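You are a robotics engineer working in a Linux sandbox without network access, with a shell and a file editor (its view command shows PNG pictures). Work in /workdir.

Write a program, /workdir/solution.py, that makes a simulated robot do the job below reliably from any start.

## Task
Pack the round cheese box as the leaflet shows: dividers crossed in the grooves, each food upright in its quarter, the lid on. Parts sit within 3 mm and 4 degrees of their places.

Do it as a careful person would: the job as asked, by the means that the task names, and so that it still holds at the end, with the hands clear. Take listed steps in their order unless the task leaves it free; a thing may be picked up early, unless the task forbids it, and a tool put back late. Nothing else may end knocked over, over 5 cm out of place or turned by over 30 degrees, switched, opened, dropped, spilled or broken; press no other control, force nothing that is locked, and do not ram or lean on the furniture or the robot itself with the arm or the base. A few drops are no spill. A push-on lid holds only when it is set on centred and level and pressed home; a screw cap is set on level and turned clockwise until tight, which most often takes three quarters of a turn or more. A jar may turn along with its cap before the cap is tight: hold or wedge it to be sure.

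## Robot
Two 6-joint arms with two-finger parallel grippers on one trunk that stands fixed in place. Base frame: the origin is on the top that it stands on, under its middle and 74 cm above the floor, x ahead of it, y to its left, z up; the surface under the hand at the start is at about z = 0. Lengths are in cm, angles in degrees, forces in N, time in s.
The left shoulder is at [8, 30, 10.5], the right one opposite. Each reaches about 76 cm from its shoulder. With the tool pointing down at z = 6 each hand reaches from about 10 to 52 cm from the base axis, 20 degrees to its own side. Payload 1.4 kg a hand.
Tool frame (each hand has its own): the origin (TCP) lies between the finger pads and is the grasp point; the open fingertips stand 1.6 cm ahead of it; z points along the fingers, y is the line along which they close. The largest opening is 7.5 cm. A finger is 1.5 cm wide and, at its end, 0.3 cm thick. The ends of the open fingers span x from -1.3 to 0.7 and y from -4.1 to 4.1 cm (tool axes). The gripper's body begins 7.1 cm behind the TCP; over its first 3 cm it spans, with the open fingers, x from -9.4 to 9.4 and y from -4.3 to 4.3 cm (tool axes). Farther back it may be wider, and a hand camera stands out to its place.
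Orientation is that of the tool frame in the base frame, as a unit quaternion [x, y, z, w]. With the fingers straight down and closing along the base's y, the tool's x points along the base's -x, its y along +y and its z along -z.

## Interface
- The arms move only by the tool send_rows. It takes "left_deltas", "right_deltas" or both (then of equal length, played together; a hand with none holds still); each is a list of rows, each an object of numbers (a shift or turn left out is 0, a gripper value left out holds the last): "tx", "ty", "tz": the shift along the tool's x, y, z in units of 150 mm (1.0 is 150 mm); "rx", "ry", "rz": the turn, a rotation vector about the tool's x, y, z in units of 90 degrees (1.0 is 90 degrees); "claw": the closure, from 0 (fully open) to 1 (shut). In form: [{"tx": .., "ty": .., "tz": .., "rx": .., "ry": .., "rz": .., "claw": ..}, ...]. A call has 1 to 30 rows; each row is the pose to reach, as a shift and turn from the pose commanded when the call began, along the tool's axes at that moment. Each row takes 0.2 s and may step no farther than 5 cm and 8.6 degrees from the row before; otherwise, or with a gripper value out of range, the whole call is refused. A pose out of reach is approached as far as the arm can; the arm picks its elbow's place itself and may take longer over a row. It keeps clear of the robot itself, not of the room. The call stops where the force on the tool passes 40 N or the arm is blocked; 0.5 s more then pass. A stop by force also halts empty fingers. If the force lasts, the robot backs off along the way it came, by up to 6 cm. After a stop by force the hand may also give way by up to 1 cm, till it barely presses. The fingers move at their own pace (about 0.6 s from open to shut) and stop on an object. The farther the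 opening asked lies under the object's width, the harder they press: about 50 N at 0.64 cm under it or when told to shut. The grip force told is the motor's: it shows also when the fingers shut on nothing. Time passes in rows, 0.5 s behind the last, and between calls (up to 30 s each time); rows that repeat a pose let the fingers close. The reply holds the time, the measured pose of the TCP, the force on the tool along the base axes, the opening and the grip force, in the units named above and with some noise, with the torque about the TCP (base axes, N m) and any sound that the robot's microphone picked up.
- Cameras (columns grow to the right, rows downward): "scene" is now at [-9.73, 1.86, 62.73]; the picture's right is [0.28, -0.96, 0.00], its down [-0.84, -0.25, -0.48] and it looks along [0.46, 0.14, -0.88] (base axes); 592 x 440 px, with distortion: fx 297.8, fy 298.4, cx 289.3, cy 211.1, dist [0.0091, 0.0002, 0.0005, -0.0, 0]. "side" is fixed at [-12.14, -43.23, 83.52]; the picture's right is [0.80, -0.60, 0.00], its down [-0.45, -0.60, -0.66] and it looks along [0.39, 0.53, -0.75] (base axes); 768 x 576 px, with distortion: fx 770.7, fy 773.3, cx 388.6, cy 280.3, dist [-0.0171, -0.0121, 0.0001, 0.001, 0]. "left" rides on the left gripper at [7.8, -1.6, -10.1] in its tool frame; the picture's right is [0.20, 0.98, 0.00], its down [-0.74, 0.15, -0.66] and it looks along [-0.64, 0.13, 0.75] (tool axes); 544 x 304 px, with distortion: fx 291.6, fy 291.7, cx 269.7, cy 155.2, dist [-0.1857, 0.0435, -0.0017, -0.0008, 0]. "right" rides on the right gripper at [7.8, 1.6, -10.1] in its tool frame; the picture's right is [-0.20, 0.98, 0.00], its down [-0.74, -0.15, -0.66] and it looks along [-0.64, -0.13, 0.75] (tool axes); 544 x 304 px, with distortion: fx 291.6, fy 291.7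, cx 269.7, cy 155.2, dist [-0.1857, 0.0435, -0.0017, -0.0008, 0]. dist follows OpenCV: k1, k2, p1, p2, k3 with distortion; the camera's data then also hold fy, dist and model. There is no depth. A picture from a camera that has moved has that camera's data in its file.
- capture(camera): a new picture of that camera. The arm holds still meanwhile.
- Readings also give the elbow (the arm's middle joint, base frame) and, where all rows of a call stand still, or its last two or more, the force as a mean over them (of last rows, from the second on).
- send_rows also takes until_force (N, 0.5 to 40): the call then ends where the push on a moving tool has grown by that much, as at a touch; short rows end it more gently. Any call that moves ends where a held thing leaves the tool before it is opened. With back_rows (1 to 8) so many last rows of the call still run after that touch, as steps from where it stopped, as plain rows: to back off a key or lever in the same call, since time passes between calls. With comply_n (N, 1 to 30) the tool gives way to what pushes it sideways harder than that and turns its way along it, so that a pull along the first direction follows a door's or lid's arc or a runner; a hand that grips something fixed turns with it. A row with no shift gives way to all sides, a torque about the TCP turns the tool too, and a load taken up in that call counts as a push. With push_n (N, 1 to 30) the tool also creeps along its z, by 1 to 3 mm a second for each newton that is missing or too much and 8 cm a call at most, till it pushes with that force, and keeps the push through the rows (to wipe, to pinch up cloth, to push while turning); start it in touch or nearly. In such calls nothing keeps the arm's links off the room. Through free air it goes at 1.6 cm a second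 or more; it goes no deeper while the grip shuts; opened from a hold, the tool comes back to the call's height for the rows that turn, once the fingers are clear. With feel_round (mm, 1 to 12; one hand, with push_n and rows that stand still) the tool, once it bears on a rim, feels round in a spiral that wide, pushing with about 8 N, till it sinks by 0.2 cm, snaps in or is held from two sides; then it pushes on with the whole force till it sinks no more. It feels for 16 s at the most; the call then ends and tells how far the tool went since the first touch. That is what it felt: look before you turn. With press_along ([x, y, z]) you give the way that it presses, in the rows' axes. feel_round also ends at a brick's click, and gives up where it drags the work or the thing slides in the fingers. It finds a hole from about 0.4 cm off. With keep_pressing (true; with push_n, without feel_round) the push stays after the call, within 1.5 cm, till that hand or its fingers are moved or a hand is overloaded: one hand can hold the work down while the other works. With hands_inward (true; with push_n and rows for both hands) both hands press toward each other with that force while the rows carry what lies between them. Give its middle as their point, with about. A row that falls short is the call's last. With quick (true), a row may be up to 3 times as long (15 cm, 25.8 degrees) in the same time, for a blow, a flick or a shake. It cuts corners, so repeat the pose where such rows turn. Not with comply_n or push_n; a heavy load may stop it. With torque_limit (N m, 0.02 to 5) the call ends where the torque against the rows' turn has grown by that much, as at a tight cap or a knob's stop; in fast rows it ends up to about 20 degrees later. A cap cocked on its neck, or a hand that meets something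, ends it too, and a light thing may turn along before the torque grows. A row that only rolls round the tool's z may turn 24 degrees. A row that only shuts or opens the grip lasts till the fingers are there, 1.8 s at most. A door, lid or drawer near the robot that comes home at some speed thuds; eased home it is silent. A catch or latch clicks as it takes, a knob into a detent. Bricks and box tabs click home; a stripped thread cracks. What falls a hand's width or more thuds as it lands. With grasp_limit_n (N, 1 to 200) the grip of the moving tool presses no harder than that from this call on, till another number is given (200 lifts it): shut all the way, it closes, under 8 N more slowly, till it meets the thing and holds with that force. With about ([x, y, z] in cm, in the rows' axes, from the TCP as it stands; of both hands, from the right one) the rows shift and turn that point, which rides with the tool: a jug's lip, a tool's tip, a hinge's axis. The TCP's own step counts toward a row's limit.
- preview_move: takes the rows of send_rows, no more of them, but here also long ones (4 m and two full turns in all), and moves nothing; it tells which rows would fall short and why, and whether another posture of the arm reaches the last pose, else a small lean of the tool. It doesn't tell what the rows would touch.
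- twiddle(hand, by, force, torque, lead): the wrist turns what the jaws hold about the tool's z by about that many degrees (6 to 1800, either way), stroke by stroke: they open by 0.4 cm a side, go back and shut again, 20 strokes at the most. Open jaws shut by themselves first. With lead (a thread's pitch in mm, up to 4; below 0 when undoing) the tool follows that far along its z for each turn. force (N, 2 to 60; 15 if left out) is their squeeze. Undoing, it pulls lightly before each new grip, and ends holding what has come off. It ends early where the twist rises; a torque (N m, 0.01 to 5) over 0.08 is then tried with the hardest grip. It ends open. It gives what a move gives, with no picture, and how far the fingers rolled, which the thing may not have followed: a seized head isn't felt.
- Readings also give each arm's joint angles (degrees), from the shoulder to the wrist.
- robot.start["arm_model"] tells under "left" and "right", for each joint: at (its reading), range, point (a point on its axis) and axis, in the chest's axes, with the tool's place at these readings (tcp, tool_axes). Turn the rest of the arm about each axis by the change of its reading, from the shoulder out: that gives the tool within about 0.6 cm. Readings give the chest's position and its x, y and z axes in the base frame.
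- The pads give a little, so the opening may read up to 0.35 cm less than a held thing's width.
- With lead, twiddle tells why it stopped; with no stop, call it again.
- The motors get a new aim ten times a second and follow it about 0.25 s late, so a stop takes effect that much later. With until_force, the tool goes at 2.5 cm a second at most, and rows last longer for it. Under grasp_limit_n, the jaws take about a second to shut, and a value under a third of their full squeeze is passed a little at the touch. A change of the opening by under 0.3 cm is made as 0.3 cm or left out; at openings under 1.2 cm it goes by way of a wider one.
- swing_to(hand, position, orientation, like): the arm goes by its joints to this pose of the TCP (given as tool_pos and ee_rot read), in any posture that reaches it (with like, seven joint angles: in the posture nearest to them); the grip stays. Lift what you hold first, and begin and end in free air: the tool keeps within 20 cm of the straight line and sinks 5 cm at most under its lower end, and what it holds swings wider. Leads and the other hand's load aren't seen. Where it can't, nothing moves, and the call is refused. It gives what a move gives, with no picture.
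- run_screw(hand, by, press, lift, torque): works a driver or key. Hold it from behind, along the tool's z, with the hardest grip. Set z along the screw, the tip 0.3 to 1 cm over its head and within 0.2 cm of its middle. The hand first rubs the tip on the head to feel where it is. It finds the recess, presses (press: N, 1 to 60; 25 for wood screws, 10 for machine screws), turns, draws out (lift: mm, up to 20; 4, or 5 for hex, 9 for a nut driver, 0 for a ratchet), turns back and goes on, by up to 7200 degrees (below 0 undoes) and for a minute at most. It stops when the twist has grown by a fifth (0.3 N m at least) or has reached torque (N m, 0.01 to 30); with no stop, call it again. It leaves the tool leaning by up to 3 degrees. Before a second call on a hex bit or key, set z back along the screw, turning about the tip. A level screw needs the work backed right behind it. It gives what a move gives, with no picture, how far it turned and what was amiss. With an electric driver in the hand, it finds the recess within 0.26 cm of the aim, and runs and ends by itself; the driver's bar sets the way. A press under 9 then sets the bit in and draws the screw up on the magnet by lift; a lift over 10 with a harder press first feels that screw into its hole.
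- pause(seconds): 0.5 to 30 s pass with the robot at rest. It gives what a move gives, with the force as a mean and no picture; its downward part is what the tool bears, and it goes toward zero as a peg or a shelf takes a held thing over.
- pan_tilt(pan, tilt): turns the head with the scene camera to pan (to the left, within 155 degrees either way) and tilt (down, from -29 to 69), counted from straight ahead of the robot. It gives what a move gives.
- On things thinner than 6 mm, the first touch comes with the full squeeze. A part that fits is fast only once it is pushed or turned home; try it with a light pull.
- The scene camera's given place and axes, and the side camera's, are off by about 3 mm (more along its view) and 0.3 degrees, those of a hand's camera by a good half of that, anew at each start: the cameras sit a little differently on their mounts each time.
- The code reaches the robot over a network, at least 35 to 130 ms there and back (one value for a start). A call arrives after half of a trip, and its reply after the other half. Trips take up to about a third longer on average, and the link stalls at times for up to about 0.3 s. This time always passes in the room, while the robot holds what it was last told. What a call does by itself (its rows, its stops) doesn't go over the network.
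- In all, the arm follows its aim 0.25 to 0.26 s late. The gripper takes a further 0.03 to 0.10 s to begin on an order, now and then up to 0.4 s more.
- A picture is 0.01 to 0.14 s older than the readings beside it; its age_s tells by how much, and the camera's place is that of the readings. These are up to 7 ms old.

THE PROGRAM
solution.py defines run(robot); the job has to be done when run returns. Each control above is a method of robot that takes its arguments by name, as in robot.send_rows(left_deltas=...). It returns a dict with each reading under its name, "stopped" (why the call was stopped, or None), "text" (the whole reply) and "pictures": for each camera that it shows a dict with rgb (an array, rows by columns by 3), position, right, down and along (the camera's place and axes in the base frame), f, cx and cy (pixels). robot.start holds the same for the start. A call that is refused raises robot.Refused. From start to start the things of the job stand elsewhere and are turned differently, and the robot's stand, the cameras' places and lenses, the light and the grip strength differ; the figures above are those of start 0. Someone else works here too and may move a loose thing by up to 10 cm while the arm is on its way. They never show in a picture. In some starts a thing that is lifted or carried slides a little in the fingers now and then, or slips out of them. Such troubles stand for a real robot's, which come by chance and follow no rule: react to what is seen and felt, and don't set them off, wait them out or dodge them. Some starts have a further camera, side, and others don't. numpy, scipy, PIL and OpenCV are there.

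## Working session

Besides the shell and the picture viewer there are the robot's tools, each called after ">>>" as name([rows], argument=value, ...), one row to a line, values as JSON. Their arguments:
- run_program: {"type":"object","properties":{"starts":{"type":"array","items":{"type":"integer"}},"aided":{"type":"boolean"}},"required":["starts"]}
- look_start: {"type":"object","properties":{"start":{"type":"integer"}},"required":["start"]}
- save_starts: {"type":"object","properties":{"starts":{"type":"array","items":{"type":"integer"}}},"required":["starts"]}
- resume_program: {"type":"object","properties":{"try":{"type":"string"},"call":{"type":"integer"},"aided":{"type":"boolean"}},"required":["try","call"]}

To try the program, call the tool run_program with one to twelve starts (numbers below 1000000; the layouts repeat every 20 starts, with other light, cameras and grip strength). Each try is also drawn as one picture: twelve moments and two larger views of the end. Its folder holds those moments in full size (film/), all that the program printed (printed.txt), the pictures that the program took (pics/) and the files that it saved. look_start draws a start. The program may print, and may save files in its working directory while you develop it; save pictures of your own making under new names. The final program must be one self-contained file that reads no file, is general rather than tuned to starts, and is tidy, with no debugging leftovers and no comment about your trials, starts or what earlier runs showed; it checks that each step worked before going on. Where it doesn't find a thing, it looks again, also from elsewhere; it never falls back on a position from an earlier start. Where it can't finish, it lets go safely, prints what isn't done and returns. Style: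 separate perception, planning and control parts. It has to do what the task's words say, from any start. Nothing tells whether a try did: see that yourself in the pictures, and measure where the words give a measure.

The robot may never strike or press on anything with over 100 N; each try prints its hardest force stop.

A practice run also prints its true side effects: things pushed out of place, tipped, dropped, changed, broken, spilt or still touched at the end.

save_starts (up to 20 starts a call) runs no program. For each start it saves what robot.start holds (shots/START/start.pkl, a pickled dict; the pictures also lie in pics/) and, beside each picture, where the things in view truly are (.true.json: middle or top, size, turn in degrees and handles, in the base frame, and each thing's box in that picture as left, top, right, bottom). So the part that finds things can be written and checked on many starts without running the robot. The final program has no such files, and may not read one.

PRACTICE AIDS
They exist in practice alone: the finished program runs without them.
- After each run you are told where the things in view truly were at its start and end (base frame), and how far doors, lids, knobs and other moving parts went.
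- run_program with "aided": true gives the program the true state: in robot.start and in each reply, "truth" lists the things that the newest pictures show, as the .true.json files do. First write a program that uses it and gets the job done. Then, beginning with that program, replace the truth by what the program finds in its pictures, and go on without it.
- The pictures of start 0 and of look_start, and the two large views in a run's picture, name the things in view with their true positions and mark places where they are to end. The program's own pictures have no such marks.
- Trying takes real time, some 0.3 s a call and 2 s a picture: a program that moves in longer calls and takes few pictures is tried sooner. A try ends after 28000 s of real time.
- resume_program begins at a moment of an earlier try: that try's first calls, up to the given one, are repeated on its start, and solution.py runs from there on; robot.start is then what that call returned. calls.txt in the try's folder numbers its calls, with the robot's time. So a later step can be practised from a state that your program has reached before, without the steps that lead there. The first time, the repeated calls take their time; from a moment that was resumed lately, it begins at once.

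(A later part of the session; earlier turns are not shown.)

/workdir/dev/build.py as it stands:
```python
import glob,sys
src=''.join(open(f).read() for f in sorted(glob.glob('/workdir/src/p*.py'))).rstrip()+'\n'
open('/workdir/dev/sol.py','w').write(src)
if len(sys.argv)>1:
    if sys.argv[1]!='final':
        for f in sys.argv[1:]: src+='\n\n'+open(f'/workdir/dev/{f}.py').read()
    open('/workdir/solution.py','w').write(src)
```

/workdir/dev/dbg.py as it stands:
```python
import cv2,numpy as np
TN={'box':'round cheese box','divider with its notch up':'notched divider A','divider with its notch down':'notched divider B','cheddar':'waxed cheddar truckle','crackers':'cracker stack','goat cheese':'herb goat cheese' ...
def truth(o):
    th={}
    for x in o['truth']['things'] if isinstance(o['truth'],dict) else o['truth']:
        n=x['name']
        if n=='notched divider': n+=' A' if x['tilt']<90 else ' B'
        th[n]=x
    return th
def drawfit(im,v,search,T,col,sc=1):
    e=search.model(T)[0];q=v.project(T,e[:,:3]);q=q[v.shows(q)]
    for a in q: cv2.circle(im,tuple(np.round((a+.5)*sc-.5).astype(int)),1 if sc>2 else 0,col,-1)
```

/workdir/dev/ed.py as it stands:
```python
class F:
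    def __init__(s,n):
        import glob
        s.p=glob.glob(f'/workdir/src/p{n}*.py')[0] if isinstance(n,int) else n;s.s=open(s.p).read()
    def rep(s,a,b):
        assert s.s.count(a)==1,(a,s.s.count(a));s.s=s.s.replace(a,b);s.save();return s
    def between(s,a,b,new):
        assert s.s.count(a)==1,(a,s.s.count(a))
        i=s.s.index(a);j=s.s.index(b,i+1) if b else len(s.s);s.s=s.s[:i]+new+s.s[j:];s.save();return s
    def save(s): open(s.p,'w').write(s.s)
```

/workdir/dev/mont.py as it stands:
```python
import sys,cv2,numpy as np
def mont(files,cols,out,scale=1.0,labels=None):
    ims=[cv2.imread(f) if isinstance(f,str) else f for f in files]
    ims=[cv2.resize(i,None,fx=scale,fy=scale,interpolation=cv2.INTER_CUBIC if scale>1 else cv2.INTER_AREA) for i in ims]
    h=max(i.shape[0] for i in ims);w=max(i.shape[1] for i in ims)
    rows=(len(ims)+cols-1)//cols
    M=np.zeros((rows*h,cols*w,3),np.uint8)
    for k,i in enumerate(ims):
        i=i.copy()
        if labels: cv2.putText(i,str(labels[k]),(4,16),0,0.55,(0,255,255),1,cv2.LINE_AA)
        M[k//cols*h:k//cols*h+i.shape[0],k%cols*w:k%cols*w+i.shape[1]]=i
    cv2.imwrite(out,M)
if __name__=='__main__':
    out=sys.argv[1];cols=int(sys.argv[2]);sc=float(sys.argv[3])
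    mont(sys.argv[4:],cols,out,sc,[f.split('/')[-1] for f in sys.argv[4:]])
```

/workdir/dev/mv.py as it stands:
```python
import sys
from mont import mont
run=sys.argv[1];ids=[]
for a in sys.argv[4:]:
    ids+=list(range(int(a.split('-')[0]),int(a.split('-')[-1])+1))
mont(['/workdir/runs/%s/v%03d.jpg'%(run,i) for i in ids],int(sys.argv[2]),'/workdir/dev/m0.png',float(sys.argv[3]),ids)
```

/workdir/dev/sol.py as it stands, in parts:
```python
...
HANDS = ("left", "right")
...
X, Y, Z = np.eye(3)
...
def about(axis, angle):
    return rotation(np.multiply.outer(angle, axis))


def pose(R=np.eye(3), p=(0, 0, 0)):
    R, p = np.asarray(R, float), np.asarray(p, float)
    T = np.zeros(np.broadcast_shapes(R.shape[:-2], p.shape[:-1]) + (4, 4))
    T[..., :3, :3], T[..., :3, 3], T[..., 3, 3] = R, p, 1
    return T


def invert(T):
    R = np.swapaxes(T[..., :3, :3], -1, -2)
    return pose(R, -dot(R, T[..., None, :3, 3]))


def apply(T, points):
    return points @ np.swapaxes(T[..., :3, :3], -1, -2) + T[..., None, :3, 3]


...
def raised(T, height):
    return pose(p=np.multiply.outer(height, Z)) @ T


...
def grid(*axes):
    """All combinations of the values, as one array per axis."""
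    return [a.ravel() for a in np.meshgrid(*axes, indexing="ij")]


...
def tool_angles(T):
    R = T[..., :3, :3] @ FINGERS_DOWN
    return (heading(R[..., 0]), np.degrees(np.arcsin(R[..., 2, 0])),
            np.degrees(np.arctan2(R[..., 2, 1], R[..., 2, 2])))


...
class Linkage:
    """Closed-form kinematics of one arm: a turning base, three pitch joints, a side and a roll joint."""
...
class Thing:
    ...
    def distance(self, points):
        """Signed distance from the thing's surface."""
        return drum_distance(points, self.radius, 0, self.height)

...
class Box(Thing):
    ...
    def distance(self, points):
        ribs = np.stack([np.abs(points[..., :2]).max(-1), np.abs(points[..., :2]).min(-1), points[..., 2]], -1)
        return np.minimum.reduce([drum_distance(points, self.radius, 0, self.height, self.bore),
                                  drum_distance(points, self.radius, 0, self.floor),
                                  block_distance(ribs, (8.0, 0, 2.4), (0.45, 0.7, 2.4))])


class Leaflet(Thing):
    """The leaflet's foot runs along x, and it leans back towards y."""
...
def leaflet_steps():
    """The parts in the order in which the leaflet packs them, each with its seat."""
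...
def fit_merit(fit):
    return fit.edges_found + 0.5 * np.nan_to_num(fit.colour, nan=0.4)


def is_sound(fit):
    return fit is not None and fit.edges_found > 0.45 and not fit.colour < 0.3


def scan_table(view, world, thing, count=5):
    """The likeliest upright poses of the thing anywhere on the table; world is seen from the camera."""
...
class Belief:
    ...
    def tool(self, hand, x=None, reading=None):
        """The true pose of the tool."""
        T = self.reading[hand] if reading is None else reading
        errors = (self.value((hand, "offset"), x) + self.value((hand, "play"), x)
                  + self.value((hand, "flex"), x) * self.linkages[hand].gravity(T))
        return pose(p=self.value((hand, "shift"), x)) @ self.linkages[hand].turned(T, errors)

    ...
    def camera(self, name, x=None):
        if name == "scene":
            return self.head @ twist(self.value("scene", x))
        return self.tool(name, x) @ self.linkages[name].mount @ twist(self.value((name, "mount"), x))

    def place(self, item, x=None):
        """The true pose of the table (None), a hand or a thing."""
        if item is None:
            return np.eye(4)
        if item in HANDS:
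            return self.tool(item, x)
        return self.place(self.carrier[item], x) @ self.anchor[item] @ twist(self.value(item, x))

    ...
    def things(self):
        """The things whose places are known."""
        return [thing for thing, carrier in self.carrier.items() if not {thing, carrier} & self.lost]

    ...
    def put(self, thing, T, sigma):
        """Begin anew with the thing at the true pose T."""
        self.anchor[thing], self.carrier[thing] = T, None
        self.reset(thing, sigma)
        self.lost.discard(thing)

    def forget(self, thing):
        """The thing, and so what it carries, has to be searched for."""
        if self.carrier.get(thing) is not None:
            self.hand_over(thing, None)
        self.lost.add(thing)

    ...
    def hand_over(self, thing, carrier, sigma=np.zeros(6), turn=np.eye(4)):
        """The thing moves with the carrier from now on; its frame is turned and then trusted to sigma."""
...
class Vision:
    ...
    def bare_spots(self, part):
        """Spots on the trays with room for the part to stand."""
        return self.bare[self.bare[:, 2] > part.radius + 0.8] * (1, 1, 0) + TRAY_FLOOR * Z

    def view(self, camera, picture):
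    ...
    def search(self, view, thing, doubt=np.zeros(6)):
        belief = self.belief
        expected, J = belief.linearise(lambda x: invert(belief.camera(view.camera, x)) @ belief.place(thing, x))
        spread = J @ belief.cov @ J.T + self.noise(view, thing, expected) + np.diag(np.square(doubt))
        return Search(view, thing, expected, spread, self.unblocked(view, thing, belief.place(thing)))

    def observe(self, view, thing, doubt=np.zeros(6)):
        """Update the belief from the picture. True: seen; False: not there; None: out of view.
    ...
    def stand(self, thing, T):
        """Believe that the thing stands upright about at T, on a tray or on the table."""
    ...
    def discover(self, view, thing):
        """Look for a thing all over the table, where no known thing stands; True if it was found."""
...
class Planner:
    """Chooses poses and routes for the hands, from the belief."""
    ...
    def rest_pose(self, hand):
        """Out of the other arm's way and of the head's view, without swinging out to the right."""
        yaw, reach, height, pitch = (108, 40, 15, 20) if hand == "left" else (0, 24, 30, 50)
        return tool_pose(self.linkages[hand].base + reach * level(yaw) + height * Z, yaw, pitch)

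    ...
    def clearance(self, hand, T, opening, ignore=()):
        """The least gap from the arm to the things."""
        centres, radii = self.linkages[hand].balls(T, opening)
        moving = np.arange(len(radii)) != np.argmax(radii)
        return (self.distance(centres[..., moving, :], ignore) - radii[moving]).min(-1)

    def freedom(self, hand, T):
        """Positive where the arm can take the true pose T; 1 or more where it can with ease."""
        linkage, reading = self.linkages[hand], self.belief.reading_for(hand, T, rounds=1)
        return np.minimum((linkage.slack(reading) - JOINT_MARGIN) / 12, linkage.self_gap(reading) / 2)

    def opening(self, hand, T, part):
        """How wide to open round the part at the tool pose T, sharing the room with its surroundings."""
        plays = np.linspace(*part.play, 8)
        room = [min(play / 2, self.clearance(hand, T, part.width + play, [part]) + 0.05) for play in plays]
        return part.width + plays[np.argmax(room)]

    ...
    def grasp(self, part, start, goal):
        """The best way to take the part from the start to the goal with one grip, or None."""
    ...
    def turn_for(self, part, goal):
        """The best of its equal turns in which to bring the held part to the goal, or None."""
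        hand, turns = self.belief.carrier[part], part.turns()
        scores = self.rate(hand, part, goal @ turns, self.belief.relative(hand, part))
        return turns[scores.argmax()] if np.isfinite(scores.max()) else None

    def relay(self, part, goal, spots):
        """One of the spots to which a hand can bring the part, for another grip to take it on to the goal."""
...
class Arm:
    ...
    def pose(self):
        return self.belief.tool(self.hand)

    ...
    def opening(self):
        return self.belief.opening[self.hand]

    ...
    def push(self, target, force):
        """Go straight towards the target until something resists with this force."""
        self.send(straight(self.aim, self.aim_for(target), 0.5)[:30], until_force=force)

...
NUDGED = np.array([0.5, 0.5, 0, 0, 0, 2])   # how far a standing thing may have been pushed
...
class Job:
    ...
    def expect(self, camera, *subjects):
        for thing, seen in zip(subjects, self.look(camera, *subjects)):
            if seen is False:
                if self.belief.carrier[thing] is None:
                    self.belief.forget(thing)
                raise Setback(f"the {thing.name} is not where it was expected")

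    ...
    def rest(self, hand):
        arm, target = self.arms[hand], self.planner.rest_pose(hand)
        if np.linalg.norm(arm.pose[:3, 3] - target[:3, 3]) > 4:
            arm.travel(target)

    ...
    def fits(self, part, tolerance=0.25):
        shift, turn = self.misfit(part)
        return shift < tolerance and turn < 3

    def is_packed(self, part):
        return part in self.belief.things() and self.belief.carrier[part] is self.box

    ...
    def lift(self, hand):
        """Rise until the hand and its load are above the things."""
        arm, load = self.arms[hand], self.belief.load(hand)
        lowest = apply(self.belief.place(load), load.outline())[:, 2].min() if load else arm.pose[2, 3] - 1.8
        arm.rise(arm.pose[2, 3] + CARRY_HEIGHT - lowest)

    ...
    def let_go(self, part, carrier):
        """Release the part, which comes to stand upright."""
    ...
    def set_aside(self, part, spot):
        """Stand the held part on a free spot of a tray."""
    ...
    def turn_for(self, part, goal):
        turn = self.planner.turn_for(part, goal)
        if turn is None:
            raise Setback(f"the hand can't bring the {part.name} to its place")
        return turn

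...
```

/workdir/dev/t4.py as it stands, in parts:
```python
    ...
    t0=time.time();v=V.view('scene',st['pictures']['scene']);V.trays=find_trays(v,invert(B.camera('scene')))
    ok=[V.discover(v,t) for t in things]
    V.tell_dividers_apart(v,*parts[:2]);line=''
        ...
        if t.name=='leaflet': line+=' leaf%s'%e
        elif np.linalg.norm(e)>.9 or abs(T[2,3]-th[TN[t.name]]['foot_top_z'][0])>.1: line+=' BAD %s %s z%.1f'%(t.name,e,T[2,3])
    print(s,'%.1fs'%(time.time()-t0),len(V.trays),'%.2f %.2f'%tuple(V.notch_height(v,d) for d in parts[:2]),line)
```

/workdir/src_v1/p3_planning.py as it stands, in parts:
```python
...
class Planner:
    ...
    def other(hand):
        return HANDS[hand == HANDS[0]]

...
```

```bash
cd /workdir/dev; cat > edit3.py <<'E'
from ed import F
f=F(2)
f.rep('''        if self.carrier.get(thing) is not None:
            self.hand_over(thing, None)
''','''        if self.carrier.get(thing) in HANDS:
            self.hand_over(thing, None)
''')
f.rep('''    def reset(self, key, sigma, mean=0.0):''','''    @contextmanager
    def supposing(self):
        """Whatever is changed within this block is undone at its end."""
        saved = {name: copy(value) for name, value in vars(self).items()}
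        yield
        vars(self).update(saved)

    def reset(self, key, sigma, mean=0.0):''')
f.between('    def discover(self, view, thing):','    def notch_height','''    def discover(self, view, thing):
        """Look for a missing thing where it was, then all over the table where no known thing stands."""
        belief = self.belief
        if thing in belief.carrier and self.observe(view, thing, NUDGED):
            belief.lost.discard(thing)
            return
        taken = [(other, invert(belief.place(other))) for other in belief.things()]
        options = []
        for T in scan_table(view, invert(belief.camera(view.camera)), thing):
            middle = T[None, :3, 3] + 0.5 * thing.height * Z
            if all(other.distance(apply(frame, middle))[0] > 1.2 for other, frame in taken):
                with belief.supposing():
                    self.stand(thing, T)
                    fit = self.search(view, thing).run(self.random)
                if is_sound(fit):
                    options.append((fit_merit(fit), belief.camera(view.camera) @ fit.pose))
        if options:
            self.stand(thing, max(options, key=lambda option: option[0])[1])
            if not self.observe(view, thing):
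                belief.forget(thing)

''')
f.rep('''class Belief:''','''NUDGED = np.array([0.5, 0.5, 0, 0, 0, 2])   # how far a standing thing may have been pushed
SLIPPED = np.array([0.4, 0, 0.4, 0, 5, 0])  # how far a held thing may have slid in the fingers


class Belief:''')
F(0).rep("from collections import namedtuple\n","from collections import namedtuple\nfrom contextlib import contextmanager\nfrom copy import copy\n")
f=F(5)
f.between('NUDGED = ','GRIPPED =','')
f.rep("# how far the fingers move it as they close","# how far the fingers move a part as they close")
f.rep('''            doubt = SLIPPED if belief.carrier[thing] in HANDS else NUDGED
            seen[thing] = self.vision.observe(view, thing, doubt * (thing in subjects))
''','''            doubt = (SLIPPED if belief.carrier[thing] in HANDS else NUDGED) * (thing in subjects)
            seen[thing] = self.vision.observe(view, thing, doubt)
            if seen[thing] is False and thing in subjects:
                seen[thing] = self.vision.observe(view, thing, 3 * doubt) or False
''')
f.rep('''            if seen is False:
                if self.belief.carrier[thing] is None:
                    self.belief.forget(thing)
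''','''            if seen is False and self.belief.carrier[thing] not in HANDS:
                self.belief.forget(thing)
''')
f.rep('''        for hand in HANDS:
            self.rest(hand)

    def run(self):''','''        for hand in HANDS:
            self.rest(hand)
        self.expect("scene", self.lid)

    def give_up(self):
        """Lower whatever is held until it touches, let go of it, and tell what is left undone."""
        undone = [part.name for part in self.parts if not (self.is_packed(part) and self.fits(part, 0.3))]
        print("Not done:", ", ".join(undone) or "the last check")
        for hand, arm in self.arms.items():
            load = self.belief.load(hand)
            if load:
                with suppress(Setback):
                    self.set_aside(load, self.planner.relay(load, None, self.vision.bare_spots(load)))
            if self.belief.load(hand):
                with suppress(Setback):
                    arm.push(raised(arm.pose, -self.belief.place(load)[2, 3]), 6)
                    self.let_go(load, None)
            with suppress(Setback):
                self.lift(hand)
                self.rest(hand)

    def run(self):''')
f.rep('''                self.planner.variety += 0.3
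''','''                self.planner.variety += 0.3
        self.give_up()
''')
F(0).rep("import contextmanager","import contextmanager, suppress")
F(3).rep("if first is not None and self.grasp(part, between, goal):","if first is not None and (goal is None or self.grasp(part, between, goal)):")
E
python edit3.py; python build.py
sed -i 's/V.trays=find_trays(v,invert(B.camera(.scene.)))/V.trays,V.bare=find_trays(v,invert(B.camera("scene")))/; s/ok=\[V.discover(v,t) for t in things\]/ok=[V.discover(v,t) or t in B.things() for t in things]/' t4.py
cat > t5.py <<'E'
from sol import *
import sol,common,time,sys
from dbg import *
np.set_printoptions(precision=1,suppress=True,linewidth=200)
for s in range(20):
    st,th=common.load(s)
    B=Belief(st,{h:Linkage(st,h) for h in HANDS});P=Planner(B)
    box=Box();parts=leaflet_steps();leaf=Leaflet()
    for t in [box,leaf]+parts:
        x=th[TN[t.name]];T=pose(about(Z,x['yaw']),x['centre'][:2]+[x['foot_top_z'][0]])
        if t is leaf: T=T@pose(p=-9.3*Y)
        B.put(t,T,[.1]*6)
    line='';t0=time.time()
    for p in parts:
        goal=B.place(box)@p.seat;g=P.grasp(p,B.place(p),goal)
        if g is None: line+=' | %s NONE'%p.name[:4]
        else:
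            pk=B.place(p)@g.turn@g.grip;B.put(p,B.tool(g.hand)@invert(g.grip),[.1]*6);B.hand_over(p,g.hand)
            pl=goal@P.turn_for(p,goal)@g.grip;tip=apply(g.grip,Z[None]*1.6)[0];o=P.opening(g.hand,pl,p)
            line+=' |%s %d p%d c%.2f+%.1f f%.1f'%(g.hand[0].upper(),tool_angles(pl)[0],round(tool_angles(pl)[1]),P.clearance(g.hand,pl,o,[p]),o-p.width,P.freedom(g.hand,pl))
        B.put(p,goal,[.1]*6);B.hand_over(p,box)
    print(s,line)
print(time.time()-t0,[P.freedom(h,P.rest_pose(h)) for h in HANDS])
E
(python t4.py > t4.txt 2>&1 &) ; python t5.py; sleep 20; cat t4.txt
```

```text
0  |L -62 p25 c2.05+2.0 f2.7 |R 27 p20 c1.42+2.0 f2.5 |L -16 p20 c0.03+0.5 f4.0 |L -107 p25 c0.39+0.9 f1.8 |L -16 p25 c0.30+0.8 f2.2 |R 73 p25 c0.40+0.9 f3.9 |L -31 p20 c1.63+2.0 f3.1
1  |R 97 p25 c2.05+2.0 f2.5 |L 6 p35 c1.61+2.0 f3.6 |R 36 p20 c0.01+0.5 f2.9 |L -128 p25 c0.39+0.9 f0.6 |L -37 p40 c0.17+0.5 f1.9 |R 52 p25 c0.40+0.9 f4.1 |L -37 p20 c1.69+2.0 f3.2
2  |R 93 p20 c2.09+2.0 f2.3 |L 2 p35 c1.61+2.0 f2.4 |L -41 p20 c0.03+0.5 f4.0 |L 48 p10 c0.38+0.9 f2.4 |R 85 p30 c0.17+0.5 f2.9 |R 48 p25 c0.40+0.9 f3.7 |L -34 p20 c1.69+2.0 f3.1
3  |R 86 p15 c2.14+2.0 f2.3 |R -4 p30 c1.38+2.0 f2.2 |R 25 p20 c0.01+0.5 f2.9 |L 41 p15 c0.29+0.8 f2.4 |R 78 p30 c0.17+0.5 f3.9 |R 40 p25 c0.40+0.9 f3.9 |L -41 p20 c1.69+2.0 f3.2
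4  |R 83 p20 c2.09+2.0 f2.4 |L -7 p30 c1.85+2.0 f2.2 |L -51 p20 c0.06+0.5 f3.9 |L 38 p10 c0.38+0.9 f2.5 |L -51 p25 c0.30+0.8 f0.4 |R 38 p25 c0.40+0.9 f3.3 |L -29 p20 c1.57+2.0 f3.0
5  |R 80 p15 c2.14+2.0 f2.3 |R -10 p35 c1.61+2.0 f2.1 |R 117 p25 c0.18+0.6 f1.7 |L 35 p15 c0.29+0.8 f2.4 |R 72 p30 c0.17+0.5 f3.7 |R 35 p25 c0.40+0.9 f3.8 |L -40 p20 c1.63+2.0 f3.2
6  |R 90 p15 c2.14+2.0 f2.3 |R 0 p25 c1.71+2.0 f2.3 |R 29 p20 c0.01+0.5 f3.0 |L 45 p15 c0.29+0.8 f2.3 |L -44 p40 c0.17+0.5 f1.8 |R 45 p25 c0.40+0.9 f4.1 |L -37 p20 c1.69+2.0 f3.2
7  |L 79 p10 c2.14+2.0 f2.5 |L -11 p15 c1.70+2.0 f2.6 |L -55 p10 c0.23+0.6 f2.8 |L 33 p10 c0.38+0.9 f2.9 |L -56 p25 c0.30+0.8 f2.4 |L 33 p25 c0.40+0.9 f1.8 |L 3 p20 c1.56+2.0 f1.4
8  |R 99 p20 c2.09+2.0 f2.6 |R 8 p20 c1.42+2.0 f2.3 |R 38 p20 c0.01+0.5 f3.0 |L 53 p15 c0.29+0.8 f2.1 |L -36 p40 c0.17+0.5 f1.8 |R 53 p25 c0.40+0.9 f4.1 |L -35 p20 c1.69+2.0 f3.2
9  |R 81 p20 c2.09+2.0 f2.9 |R -9 p40 c1.41+2.0 f1.9 |R 118 p25 c0.18+0.6 f1.7 |L 35 p15 c0.29+0.8 f2.5 |R 73 p30 c0.17+0.5 f3.4 |R 35 p25 c0.40+0.9 f3.7 |L -39 p20 c1.63+2.0 f3.2
10  |R 111 p25 c2.05+2.0 f2.5 |R 21 p20 c1.42+2.0 f2.7 |R 51 p20 c0.01+0.5 f2.6 |L -113 p25 c0.39+0.9 f1.8 |L -23 p40 c0.17+0.5 f1.9 |R 66 p25 c0.40+0.9 f4.1 |L -38 p20 c1.63+2.0 f3.2
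11  |R 86 p25 c2.05+2.0 f2.8 |L -4 p30 c1.38+2.0 f2.3 |L -48 p20 c0.06+0.5 f3.9 |L 40 p10 c0.38+0.9 f2.5 |L -49 p25 c0.30+0.8 f0.1 |R 40 p25 c0.40+0.9 f3.3 |L -34 p20 c1.63+2.0 f2.8
12  |L -85 p10 c2.14+2.0 f1.6 |L 4 p15 c1.70+2.0 f0.8 |L -40 p10 c0.23+0.6 f2.0 |L 49 p10 c0.38+0.9 f2.6 |L -40 p20 c0.23+0.5 f0.1 |L 49 p20 c0.41+0.9 f0.8 |L 19 p15 c1.61+2.0 f1.3
13  |L -84 p20 c2.09+2.0 f2.4 |L 5 p20 c1.42+2.0 f1.5 |L -39 p10 c0.23+0.6 f2.6 |L 50 p10 c0.38+0.9 f2.3 |R 88 p35 c0.08+0.5 f2.7 |R 50 p25 c0.40+0.9 f3.1 |L -16 p15 c1.62+2.0 f1.3
14  |R 83 p20 c2.09+2.0 f2.7 |L -7 p35 c1.61+2.0 f2.2 |L -51 p20 c0.06+0.5 f3.9 |L 38 p10 c0.38+0.9 f2.5 |L -51 p25 c0.30+0.8 f0.9 |R 38 p25 c0.40+0.9 f3.5 |L -37 p20 c1.63+2.0 f3.1
15  |R 80 p20 c2.09+2.0 f2.6 |R -10 p40 c1.41+2.0 f1.9 |R 19 p20 c0.01+0.5 f2.3 |L 35 p15 c0.29+0.8 f2.5 |R 72 p30 c0.17+0.5 f3.1 |R 35 p25 c0.40+0.9 f3.6 |L -32 p20 c1.57+2.0 f3.2
16  |R 95 p20 c2.09+2.0 f2.7 |R 4 p25 c1.71+2.0 f2.5 |R 34 p20 c0.01+0.5 f2.9 |L 49 p15 c0.29+0.8 f2.2 |L -40 p35 c0.23+0.5 f2.3 |R 49 p25 c0.40+0.9 f4.1 |L -40 p20 c1.69+2.0 f3.2
17  |R 92 p20 c2.09+2.0 f2.7 |R 1 p25 c1.71+2.0 f2.2 |R 31 p20 c0.01+0.5 f2.9 |L 46 p15 c0.29+0.8 f2.3 |L -42 p40 c0.17+0.5 f1.8 |R 46 p25 c0.40+0.9 f4.0 |L -35 p20 c1.69+2.0 f3.2
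18  |L -101 p20 c2.09+2.0 f2.6 |L -11 p20 c0.92+2.0 f1.0 |L -55 p15 c0.20+0.6 f3.3 |L 33 p10 c0.38+0.9 f2.7 |L -56 p25 c0.30+0.8 f1.2 |R 33 p30 c0.39+0.9 f2.4 |L -26 p20 c1.56+2.0 f1.9
19  |L 84 p15 c2.14+2.0 f2.2 |L -5 p20 c1.45+2.0 f1.2 |L -50 p10 c0.23+0.6 f2.8 |L 39 p10 c0.38+0.9 f2.8 |L -50 p25 c0.30+0.8 f1.5 |L 39 p20 c0.41+0.9 f1.4 |L 2 p15 c1.62+2.0 f1.1
5.32434868812561 [np.float64(0.6667928141823628), np.float64(1.6754980754424966)]
0 6.1s 2 0.39 -0.44  leaf[-9.1  0.5] MISSING lid
1 5.2s 3 0.12 -0.25  leaf[-9.3  0.2] BAD divider with its notch down [ 0.5 -0.3] z0.2 BAD lid [ 0.4 -0.1] z0.3
2 5.1s 2 0.31 -0.46  leaf[-9.2  0.1] MISSING lid
3 6.4s 2 0.34 -0.44  leaf[-9.1  0.1] BAD divider with its notch down [ 0.6 -0. ] z0.2
4 5.2s 2 0.40 -0.50  leaf[-9.6  0.2] MISSING lid
5 6.0s 3 0.24 -0.36  leaf[-9.5  0.4] BAD divider with its notch down [0.1 0.3] z0.2
6 5.8s 2 0.26 -0.30  leaf[-9.1  0.2]
7 5.5s 2 0.26 -0.52  leaf[-9.4  1. ] BAD lid [0.2 1.2] z0.3
8 5.8s 3 0.19 -0.37  leaf[-9.2 -1. ]
9 6.5s 3 0.27 -0.35  leaf[-9.1  0.3]
10 6.5s 2 0.33 -0.39  leaf[-9.1 -0.2] BAD lid [0.6 0.2] z0.3
11 7.0s 2 0.33 -0.39  leaf[-9.3 -0.4] MISSING lid
12 5.5s 2 0.31 -0.34  leaf[-9.  -0.3] BAD lid [ 0.6 -0.2] z0.2
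13 6.5s 3 0.34 -0.32  leaf[-9.6  0.4] MISSING lid
14 5.6s 2 0.40 -0.47  leaf[-9.5 -0.5] MISSING lid
15 6.3s 3 0.33 -0.43  leaf[-9.9 -0.6]
16 5.8s 2 0.26 -0.40  leaf[-9.1  0.3] BAD divider with its notch down [0.9 0.4] z0.2 BAD lid [0.3 0.5] z0.3
17 6.3s 2 0.30 -0.32  leaf[-9.3  0.3]
18 5.6s 2 0.18 -0.32  leaf[-8.9 -0. ] MISSING lid
19 5.3s 2 0.25 -0.34  leaf[-9.6 -0.3] BAD lid [-0.1  0.5] z0.3
```

```bash
cd /workdir/dev; python - <<'E'
from ed import F
F(1).rep("grid((-0.4, 0.0, 0.4), (1.3, 1.7), np.arange(10.0, 41, 5))","grid((-0.4, 0.0, 0.4, 0.8), (1.3, 1.7), np.arange(10.0, 41, 5))")
E
python build.py harness; python t5.py | cut -c1-170 | head -12
```

```text
0  |L -62 p25 c2.05+2.0 f2.7 |R 27 p20 c1.42+2.0 f2.5 |L -16 p20 c0.26+0.6 f3.9 |L -107 p25 c0.39+0.9 f1.8 |L -16 p25 c0.30+0.8 f2.2 |R 73 p25 c0.40+0.9 f3.9 |L -31 p20 c
1  |R 97 p25 c2.05+2.0 f2.5 |L 6 p35 c1.61+2.0 f3.6 |R 36 p20 c0.01+0.5 f2.9 |L 52 p20 c0.38+0.9 f2.1 |L -37 p40 c0.17+0.5 f1.9 |R 52 p25 c0.40+0.9 f4.1 |L -37 p20 c1.69+
2  |R 93 p20 c2.09+2.0 f2.3 |L 2 p35 c1.61+2.0 f2.4 |L -41 p25 c0.19+0.5 f3.8 |L 48 p10 c0.38+0.9 f2.4 |R 85 p30 c0.17+0.5 f2.9 |R 48 p25 c0.40+0.9 f3.7 |L -34 p20 c1.69+
3  |R 86 p15 c2.14+2.0 f2.3 |R -4 p30 c1.38+2.0 f2.2 |R 25 p20 c0.01+0.5 f2.9 |L 41 p20 c0.38+0.9 f2.5 |R 78 p30 c0.17+0.5 f3.9 |R 40 p25 c0.40+0.9 f3.9 |L -41 p20 c1.69+
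4  |R 83 p20 c2.09+2.0 f2.4 |L -7 p30 c1.85+2.0 f2.2 |L -51 p20 c0.26+0.6 f3.9 |L 38 p10 c0.38+0.9 f2.5 |L -51 p25 c0.30+0.8 f0.4 |R 38 p25 c0.40+0.9 f3.3 |L -29 p20 c1.5
5  |R 80 p15 c2.14+2.0 f2.3 |R -10 p35 c1.61+2.0 f2.1 |R 117 p25 c0.18+0.6 f1.7 |L 35 p20 c0.38+0.9 f2.6 |R 72 p30 c0.17+0.5 f3.7 |R 35 p25 c0.40+0.9 f3.8 |L -40 p20 c1.6
6  |R 90 p15 c2.14+2.0 f2.3 |R 0 p25 c1.71+2.0 f2.3 |R 29 p20 c0.01+0.5 f3.0 |L 45 p20 c0.38+0.9 f2.3 |L -44 p40 c0.17+0.5 f1.8 |R 45 p25 c0.40+0.9 f4.1 |L -37 p20 c1.69+
7  |L 79 p10 c2.14+2.0 f2.5 |L -11 p15 c1.70+2.0 f2.6 |L -55 p20 c0.26+0.6 f3.2 |L 33 p10 c0.38+0.9 f2.9 |L -56 p25 c0.30+0.8 f2.4 |L 33 p25 c0.40+0.9 f1.8 |L 3 p20 c1.56
8  |R 99 p20 c2.09+2.0 f2.6 |R 8 p20 c1.42+2.0 f2.3 |R 38 p20 c0.01+0.5 f3.0 |L 53 p20 c0.38+0.9 f2.1 |L -36 p40 c0.17+0.5 f1.8 |R 53 p25 c0.40+0.9 f4.1 |L -35 p20 c1.69+
9  |R 81 p20 c2.09+2.0 f2.9 |R -9 p40 c1.41+2.0 f1.9 |R 118 p25 c0.18+0.6 f1.7 |L 35 p20 c0.38+0.9 f2.7 |R 73 p30 c0.17+0.5 f3.4 |R 35 p25 c0.40+0.9 f3.7 |L -39 p20 c1.63
10  |R 111 p25 c2.05+2.0 f2.5 |R 21 p20 c1.42+2.0 f2.7 |L -23 p30 c0.08+0.5 f4.2 |L -113 p25 c0.39+0.9 f1.8 |L -23 p40 c0.17+0.5 f1.9 |R 66 p25 c0.40+0.9 f4.1 |L -38 p20 
11  |R 86 p25 c2.05+2.0 f2.8 |L -4 p30 c1.38+2.0 f2.3 |L -48 p20 c0.26+0.6 f3.9 |L 40 p10 c0.38+0.9 f2.5 |L -49 p25 c0.30+0.8 f0.1 |R 40 p25 c0.40+0.9 f3.3 |L -34 p20 c1.
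```

>>> run_program(starts=[21,25,32], aided=true)

```text
start 21: the program ran to its end; ended at 680 s after 320 calls; force stops 0; side effects: none; picture: runs/011_start21/film.png
truly, at the start (base frame, cm): round cheese box middle [31.4, 9.9, 2.8], turned -83.0 degrees; notched divider middle [39.0, -14.5, 2.6], turned -74.0 degrees; notched divider middle [43.3, -13.3, 2.6], turned -74.0 degrees; waxed cheddar truckle middle [24.9, -23.9, 2.3], turned -74.0 degrees; cracker stack middle [22.1, -14.3, 2.5], turned -74.0 degrees; herb goat cheese middle [33.2, -21.4, 2.2], turned -74.0 degrees; fig chutney jar middle [30.4, -11.8, 2.6], turned -74.0 degrees; round box lid middle [34.7, 37.0, 2.4], turned -89.0 degrees; lid tray middle [34.7, 37.0, 0.6], turned -89.0 degrees; picnic tray middle [32.6, -16.4, 1.0], turned -74.0 degrees; picnic cheese box leaflet middle [61.4, 10.8, 13.3], turned -93.0 degrees
truly, at the end (base frame, cm): round cheese box middle [31.8, 10.2, 2.8], turned -83.0 degrees; notched divider middle [31.8, 10.1, 2.7], turned -83.0 degrees; notched divider middle [31.8, 10.1, 2.7], turned -173.0 degrees; waxed cheddar truckle middle [35.5, 7.2, 2.4], turned 31.0 degrees; cracker stack middle [34.6, 13.7, 2.6], turned 46.0 degrees; herb goat cheese middle [28.2, 13.1, 2.3], turned 1.0 degrees; fig chutney jar middle [29.0, 6.6, 2.7], turned -59.0 degrees; round box lid middle [31.9, 10.3, 6.4], turned -142.0 degrees; picnic tray middle [32.6, -16.4, 1.0], turned -74.0 degrees; green napkin middle [22.9, 79.6, 2.0], its own corners [[13.5, 75.9, 0.1], [18.8, 86.7, 0.1], [20.7, 83.2, 2.9], [32.3, 69.1, 0.1]], 25% lying open
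Setback: the divider with its notch up did not go home
Setback: there is no clear route for the left hand
Setback: there is no clear route for the left hand
Setback: there is no clear route for the left hand
Setback: the right hand was stopped: out of reach
A 0.04/0.3 B 0.26/0.5 cheddar 0.09/0.0 crackers 0.07/0.0 goat 0.17/0.0 jar 0.15/0.0 goat 0.08/0.0 lid 0.22/0.4 t680 cpu83 pics106 calls320

start 25: the program ran to its end; ended at 608 s after 258 calls; force stops 0; side effects: none; picture: runs/011_start25/film.png
truly, at the start (base frame, cm): round cheese box middle [33.3, 9.4, 2.8], turned -100.0 degrees; notched divider middle [40.2, -14.5, 2.6], turned -85.0 degrees; notched divider middle [44.6, -14.1, 2.6], turned -85.0 degrees; waxed cheddar truckle middle [24.4, -20.8, 2.3], turned -85.0 degrees; cracker stack middle [23.6, -10.8, 2.5], turned -85.0 degrees; herb goat cheese middle [33.1, -20.1, 2.2], turned -85.0 degrees; fig chutney jar middle [32.3, -10.1, 2.6], turned -85.0 degrees; round box lid middle [33.3, 36.2, 2.4], turned -95.0 degrees; lid tray middle [33.3, 36.2, 0.6], turned -95.0 degrees; picnic tray middle [33.5, -15.0, 1.0], turned -85.0 degrees; picnic cheese box leaflet middle [61.9, 10.2, 13.3], turned -91.0 degrees
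truly, at the end (base frame, cm): round cheese box middle [33.3, 9.4, 2.8], turned -100.0 degrees; notched divider middle [33.3, 9.5, 2.7], turned -100.0 degrees; notched divider middle [33.3, 9.4, 2.7], turned 170.0 degrees; waxed cheddar truckle middle [35.8, 5.5, 2.4], turned 32.0 degrees; cracker stack middle [37.1, 12.0, 2.6], turned 21.0 degrees; herb goat cheese middle [30.6, 13.2, 2.3], turned -36.0 degrees; fig chutney jar middle [26.3, -7.8, 2.5], turned -106.0 degrees; round box lid middle [33.3, 36.2, 2.4], turned -95.0 degrees; picnic tray middle [33.5, -15.0, 1.0], turned -85.0 degrees; green napkin middle [22.9, 79.6, 2.0], its own corners [[13.5, 75.9, 0.1], [18.8, 86.7, 0.1], [20.7, 83.2, 2.9], [32.3, 69.1, 0.1]], 25% lying open
Setback: the left hand was stopped: out of reach
Setback: the left hand was stopped: out of reach
Setback: the left hand was stopped: out of reach
Setback: the right hand was stopped: out of reach
Setback: the right hand was stopped: stopped in row 8 (right hand): the held thing left the tool; the commanded pose is now the measured one
Setback: the jar is not where it was expected
Setback: the jar is not where it was expected
Setback: the jar is not where it was expected
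Setback: the jar is not where it was expected
Setback: the jar is not where it was expected
Setback: the jar is not where it was expected
Setback: the jar is not where it was expected
Setback: the jar is not where it was expected
Setback: the jar is not where it was expected
Not done: jar, lid
A 0.07/0.1 B 0.14/0.5 cheddar 0.12/0.0 crackers 0.03/0.0 goat 0.09/0.0 t608 cpu89 pics87 calls258

start 32: the program ran to its end; ended at 370 s after 183 calls; force stops 0; side effects: none; picture: runs/011_start32/film.png
truly, at the start (base frame, cm): round cheese box middle [23.2, 29.5, 2.8], turned -85.0 degrees; notched divider middle [31.0, 2.9, 2.6], turned -88.0 degrees; notched divider middle [35.5, 3.1, 2.6], turned -88.0 degrees; waxed cheddar truckle middle [15.0, -2.7, 2.3], turned -88.0 degrees; cracker stack middle [14.6, 7.3, 2.5], turned -88.0 degrees; herb goat cheese middle [23.7, -2.4, 2.2], turned -88.0 degrees; fig chutney jar middle [23.3, 7.6, 2.6], turned -88.0 degrees; round box lid middle [23.1, 56.5, 2.4], turned -84.0 degrees; picnic cheese box leaflet middle [49.1, 30.0, 13.3], turned -90.0 degrees; picnic tray middle [24.3, 2.7, 1.0], turned -88.0 degrees; lid tray middle [23.1, 56.5, 0.6], turned -84.0 degrees
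truly, at the end (base frame, cm): round cheese box middle [23.2, 29.5, 2.8], turned -85.0 degrees; notched divider middle [23.2, 29.5, 2.7], turned -85.0 degrees; notched divider middle [23.2, 29.5, 2.7], turned 5.0 degrees; waxed cheddar truckle middle [26.7, 26.6, 2.4], turned -50.0 degrees; cracker stack middle [26.2, 33.0, 2.6], turned 29.0 degrees; herb goat cheese middle [19.7, 32.4, 2.3], turned 60.0 degrees; fig chutney jar middle [20.3, 26.0, 2.7], turned 15.0 degrees; round box lid middle [23.2, 29.6, 6.4], turned -124.0 degrees; lid tray middle [23.1, 56.5, 0.6], turned -84.0 degrees; green napkin middle [12.9, 99.6, 2.0], its own corners [[3.5, 95.9, 0.1], [8.8, 106.7, 0.1], [10.7, 103.2, 2.9], [22.3, 89.1, 0.1]], 25% lying open; picnic tray middle [24.3, 2.7, 1.0], turned -88.0 degrees
A 0.07/0.0 B 0.01/0.2 cheddar 0.13/0.0 crackers 0.03/0.0 goat 0.03/0.0 jar 0.09/0.0 lid 0.09/0.3 t370 cpu52 pics67 calls183
```

```bash
cd /workdir; grep -n -B3 "SETBACK" runs/011_start21/dev.txt | cut -c1-330
```

```text
129-   PIC 19 left #56
130-     obs box ok n219 q0.81 c0.86 off [-0.01 0.03 -0.03] [-0.0 -0.0 -0.6] est [32.17 9.89 2.79] tilt0.0 yaw-83.1 TRUE [31.4 9.9 2.8] yaw-83.0
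131-     obs A ok n92 q0.49 c0.78 off [0.15 -0.00 -0.01] [0.0 -0.3 0.0] est [-0.08 -0.25 2.75] tilt0.4 yaw179.9 err [-0.07 -0.15 -0.05] tilt0
132:   SETBACK the divider with its notch up did not go home
--
152-     obs A ok n40 q0.78 c0.93 off [0.02 -0.01 -0.00] [0.0 0.2 -0.0] est [-0.08 0.04 9.35] tilt0.3 yaw179.9 err [0.02 0.02 -0.05] tilt1
153-   > watcher A [32.14 9.88 0.49]y-83.1 p0.0 r-180.0
154-    > travel [15.28 12.05 18.84]y-12.6 p32.0 r0.0
155:     SETBACK there is no clear route for the left hand
--
170-     obs A ok n40 q0.77 c0.94 off [0.03 -0.01 -0.05] [-0.0 0.7 0.0] est [-0.10 -0.04 9.28] tilt0.3 yaw-179.7 err [0.00 0.04 -0.02] tilt1
171-   > watcher A [32.13 9.88 0.49]y-83.1 p0.0 r-180.0
172-    > travel [18.89 9.56 12.19]y-2.6 p47.0 r0.0
173:     SETBACK there is no clear route for the left hand
--
188-     obs A ok n40 q0.78 c0.90 off [-0.01 -0.01 -0.04] [0.0 0.5 0.0] est [-0.11 -0.11 9.28] tilt0.2 yaw-179.9 err [0.01 0.07 -0.02] tilt1
189-   > watcher A [32.12 9.88 0.49]y-83.1 p0.0 r-180.0
190-    > travel [17.37 11.92 15.79]y-12.6 p37.0 r0.0
191:     SETBACK there is no clear route for the left hand
--
348-     settled [0.02 0.05 -0.03] [-0.0 0.2 -0.0]
349-   > push [28.30 9.41 2.23]y6.9 p19.8 r0.2 12
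350-    #139 t318 r 22 rows {'until_force': 12}  rd [27.69 9.45 8.41]y3.6 p19.6 r1.8 F [0 2 0] w 0.32 36.9  ['right hand out of reach, approached as far as the arm can: row 8 (row 8: the arm would meet the other arm; short by 0.7 cm and 0.0 degrees)']
351:    SETBACK the right hand was stopped: out of reach
```

```bash
cd /workdir; grep -n -B3 "SETBACK" runs/011_start25/dev.txt | cut -c1-330 | head -50
```

```text
172-    > travel [30.36 23.75 15.82]y-81.8 p37.0 r0.0
173-     #70 t164 l 22 rows  0.0 rd [30.43 51.88 15.71]y6.2 p30.5 r-0.2 F [-1 -0 -1] w 7.5 0.1  
174-     #71 t168 l 21 rows  0.0 rd [31.74 26.37 15.96]y-73.0 p37.8 r0.7 F [0 0 0] w 7.5 0.0  ['left hand out of reach, approached as far as the arm can: row 15 (row 15: the arm would meet the other arm; short by 0.7 cm and 2.0 degrees)']
175:     SETBACK the left hand was stopped: out of reach
--
195-    > travel [30.34 23.75 15.82]y-81.8 p37.0 r0.0
196-     #80 t200 l 22 rows  0.0 rd [30.50 51.79 15.66]y6.0 p30.7 r-0.6 F [0 1 0] w 7.5 0.1  
197-     #81 t203 l 21 rows  0.0 rd [31.58 26.17 16.20]y-72.8 p38.4 r0.4 F [2 1 1] w 7.5 0.0  ['left hand out of reach, approached as far as the arm can: row 15 (row 15: the arm would meet the other arm; short by 0.8 cm and 3.0 degrees)']
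198:     SETBACK the left hand was stopped: out of reach
--
218-    > travel [27.62 23.72 14.50]y-71.9 p42.0 r0.0
219-     #90 t235 l 21 rows  0.0 rd [29.74 50.07 15.21]y11.3 p33.4 r-0.9 F [2 3 3] w 7.5 0.0  
220-     #91 t238 l 20 rows  0.0 rd [28.60 25.03 15.01]y-66.2 p43.5 r0.1 F [2 1 1] w 7.5 0.0  ['left hand out of reach, approached as far as the arm can: row 15 (row 15: the arm would meet the other arm; short by 0.4 cm and 1.0 degrees)']
221:     SETBACK the left hand was stopped: out of reach
--
283-     settled [0.01 -0.01 0.11] [0.1 0.2 -0.0]
284-   > push [30.12 9.89 2.05]y-10.4 p37.9 r0.3 12
285-    #114 t287 r 22 rows {'until_force': 12}  rd [29.08 11.33 8.79]y-15.5 p39.1 r6.3 F [-1 -5 -2] w 0.34 35.7  ['right hand out of reach, approached as far as the arm can: row 7 (row 7: the arm would meet the other arm; short by 0.7 cm and 0.0 degrees)']
286:    SETBACK the right hand was stopped: out of reach
--
578-    #220 t498 r 1 rows   rd [31.23 -9.81 5.06]y35.6 p28.0 r0.2 F [0 1 0] w 4.1 13.7  
579-   > slide [31.68 -10.85 10.96]y37.8 p24.8 r-0.1
580-    #221 t500 r 8 rows   rd [31.32 -9.89 11.77]y35.5 p28.2 r0.4 F [1 2 0] w 2.6 0.0 stopped in row 8 (right hand): the held thing left the tool; the commanded pose is now the measured one 
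581:    SETBACK the right hand was stopped: stopped in row 8 (right hand): the held thing left the tool; the commanded pose is now the measured one
--
594-     obs B FAIL n52 q0.46 c0.27 off [-0.00 -0.00 -0.00] [0.0 0.1 -0.1] est [-0.04 0.15 2.70] tilt0.1 yaw90.4 err [-0.04 0.15 -0.00] tilt180
595-     obs jar FAIL n78 q0.35 c0.36 off [-1.24 -0.39 0.08] [-0.1 -0.1 0.0] est [18.17 -4.27 2.52] tilt0.1 err [0.00 -0.41 0.03] tilt90
596-     obs jar FAIL n77 q0.36 c0.36 off [-1.25 -0.39 0.07] [-0.1 -0.1 0.0] est [18.17 -4.27 2.52] tilt0.1 err [0.00 -0.41 0.03] tilt90
597:   SETBACK the jar is not where it was expected
--
610-     obs B FAIL n52 q0.48 c0.29 off [-0.00 -0.00 -0.00] [0.0 0.1 -0.1] est [-0.04 0.15 2.70] tilt0.1 yaw90.4 err [-0.04 0.15 -0.00] tilt180
611-     obs jar FAIL n80 q0.35 c0.36 off [-1.09 -0.44 -0.01] [-0.0 -0.1 0.0] est [18.17 -4.27 2.52] tilt0.1 err [0.00 -0.42 0.03] tilt90
612-     obs jar FAIL n74 q0.36 c0.34 off [-1.26 -0.20 -0.00] [-0.0 -0.1 0.0] est [18.17 -4.27 2.52] tilt0.1 err [0.00 -0.42 0.03] tilt90
613:   SETBACK the jar is not where it was expected
--
626-     obs B FAIL n46 q0.63 c0.29 off [0.00 -0.01 -0.02] [0.0 0.1 -0.1] est [-0.04 0.15 2.70] tilt0.1 yaw90.4 err [-0.04 0.16 -0.00] tilt180
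627-     obs jar FAIL n44 q0.25 c0.45 off [-1.64 0.26 0.03] [-0.0 -0.1 -0.0] est [18.17 -4.26 2.52] tilt0.1 err [-0.00 -0.41 0.03] tilt90
628-     obs jar FAIL n40 q0.38 c0.47 off [-1.76 0.30 -0.00] [0.1 -0.1 -0.0] est [18.17 -4.26 2.52] tilt0.1 err [-0.00 -0.41 0.03] tilt90
629:   SETBACK the jar is not where it was expected
--
641-   PIC 77 right #237
642-     obs jar FAIL n42 q0.31 c0.56 off [-2.06 0.70 -0.06] [0.0 -0.1 -0.0] est [18.17 -4.26 2.52] tilt0.1 err [0.00 -0.41 0.04] tilt90
643-     obs jar FAIL n38 q0.29 c0.66 off [-2.37 0.83 0.01] [-0.0 0.0 -0.0] est [18.17 -4.26 2.52] tilt0.1 err [0.00 -0.41 0.04] tilt90
644:   SETBACK the jar is not where it was expected
--
657-     obs B FAIL n52 q0.73 c0.21 off [0.00 -0.00 -0.02] [0.0 0.1 -0.1] est [-0.04 0.15 2.70] tilt0.1 yaw90.3 err [-0.04 0.16 -0.00] tilt180
658-     obs jar FAIL n69 q0.25 c0.37 off [-0.18 0.07 -0.02] [-0.0 -0.0 -0.0] est [18.17 -4.26 2.52] tilt0.1 err [0.00 -0.41 0.04] tilt90
659-     obs jar FAIL n34 q0.29 c0.49 off [-2.31 0.09 -0.04] [-0.1 0.0 0.0] est [18.17 -4.26 2.52] tilt0.1 err [0.00 -0.41 0.04] tilt90
660:   SETBACK the jar is not where it was expected
--
```

```bash
cd /workdir; sed -n '92,132p' runs/011_start21/dev.txt | grep -v "> slide\|> open\|> travel\|> close" | cut -c1-200; cd dev; python mv.py 011_start21 3 0.62 13-19 24 25
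```

```text
   > settle [31.94 11.75 8.97]y96.9 p24.7 r0.1 0.07
     #41 t113 r 2 rows   rd [30.99 11.56 9.34]y93.7 p24.8 r1.9 F [0 1 -1] w 0.32 36.1  
     #42 t114 r 2 rows   rd [30.86 11.69 9.46]y93.3 p25.5 r2.0 F [3 4 0] w 0.32 36.4  
     #43 t115 r 2 rows   rd [30.91 11.61 9.54]y93.6 p25.3 r1.9 F [-2 -2 -2] w 0.32 36.5  
     #44 t116 r 2 rows   rd [30.98 11.74 9.74]y93.8 p25.5 r1.7 F [-2 -3 -1] w 0.32 36.5  
     #45 t117 r 2 rows   rd [31.01 11.73 9.76]y93.7 p25.5 r1.7 F [1 2 1] w 0.32 36.5  
     #46 t118 r 2 rows   rd [30.98 11.67 9.65]y93.7 p25.4 r1.8 F [0 1 -0] w 0.32 36.9  
     settled [0.00 -0.01 0.11] [-0.0 -0.0 -0.1]
   > push [31.94 11.75 2.83]y96.9 p24.7 r0.1 8
    #47 t120 r 20 rows {'until_force': 8}  rd [30.96 11.60 9.11]y93.7 p25.2 r1.8 F [-1 -1 -0] w 0.32 36.8 stopped in row 4 (right hand): the force on the tool changed by as much as was asked; the comm
   PIC 16 left #48
     obs box ok n211 q0.88 c0.83 off [-0.02 0.06 -0.00] [0.1 -0.1 0.0] est [32.17 9.89 2.79] tilt0.0 yaw-83.1 TRUE [31.4 9.9 2.8] yaw-83.0
     obs A ok n111 q0.71 c0.95 off [0.09 -0.01 0.01] [-0.0 0.2 0.0] est [0.05 -0.04 7.08] tilt0.1 yaw-179.9 err [0.05 0.06 0.08] tilt0
    #49 t121 r 2 rows   rd [30.86 11.65 10.13]y93.7 p25.3 r1.7 F [-5 -9 -4] w 0.32 36.7  
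   PIC 17 right #50
     obs box ok n232 q0.89 c0.90 off [-0.01 0.04 0.03] [-0.1 0.1 0.0] est [32.17 9.89 2.79] tilt0.0 yaw-83.1 TRUE [31.4 9.9 2.8] yaw-83.0
     obs A ok n40 q0.71 c0.92 off [-0.00 -0.00 -0.03] [0.0 -0.0 0.0] est [-0.01 -0.01 8.08] tilt0.1 yaw-179.9 err [0.00 0.09 -0.02] tilt0
   PIC 18 left #51
     obs box ok n230 q0.88 c0.84 off [0.00 0.05 -0.02] [0.0 -0.1 -0.1] est [32.17 9.89 2.79] tilt0.0 yaw-83.1 TRUE [31.4 9.9 2.8] yaw-83.0
     obs A ok n103 q0.79 c0.96 off [-0.00 0.01 0.02] [0.0 0.1 -0.0] est [-0.00 -0.01 8.08] tilt0.1 yaw-179.9 err [0.00 0.09 -0.02] tilt0
   > settle [31.95 11.73 8.98]y96.9 p24.7 r0.1 0.07
     #52 t124 r 2 rows   rd [31.01 11.60 10.15]y93.6 p25.4 r1.9 F [-1 -1 -1] w 0.32 36.6  
     #53 t125 r 2 rows   rd [31.06 11.72 10.05]y93.7 p25.6 r1.6 F [1 0 1] w 0.32 36.2  
     #54 t126 r 2 rows   rd [31.03 11.60 9.58]y93.5 p25.3 r2.0 F [1 2 -0] w 0.32 37.0  
     settled [0.00 -0.05 0.03] [-0.1 0.0 0.1]
   > push [31.95 11.73 2.18]y96.9 p24.7 r0.1 12
    #55 t130 r 21 rows {'until_force': 12}  rd [30.85 11.69 4.81]y93.5 p25.5 r1.9 F [-3 -4 -1] w 0.32 36.3 stopped in row 18 (right hand): the force on the tool changed by as much as was asked; the co
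   PIC 19 left #56
     obs box ok n219 q0.81 c0.86 off [-0.01 0.03 -0.03] [-0.0 -0.0 -0.6] est [32.17 9.89 2.79] tilt0.0 yaw-83.1 TRUE [31.4 9.9 2.8] yaw-83.0
     obs A ok n92 q0.49 c0.78 off [0.15 -0.00 -0.01] [0.0 -0.3 0.0] est [-0.08 -0.25 2.75] tilt0.4 yaw179.9 err [-0.07 -0.15 -0.05] tilt0
   SETBACK the divider with its notch up did not go home
```

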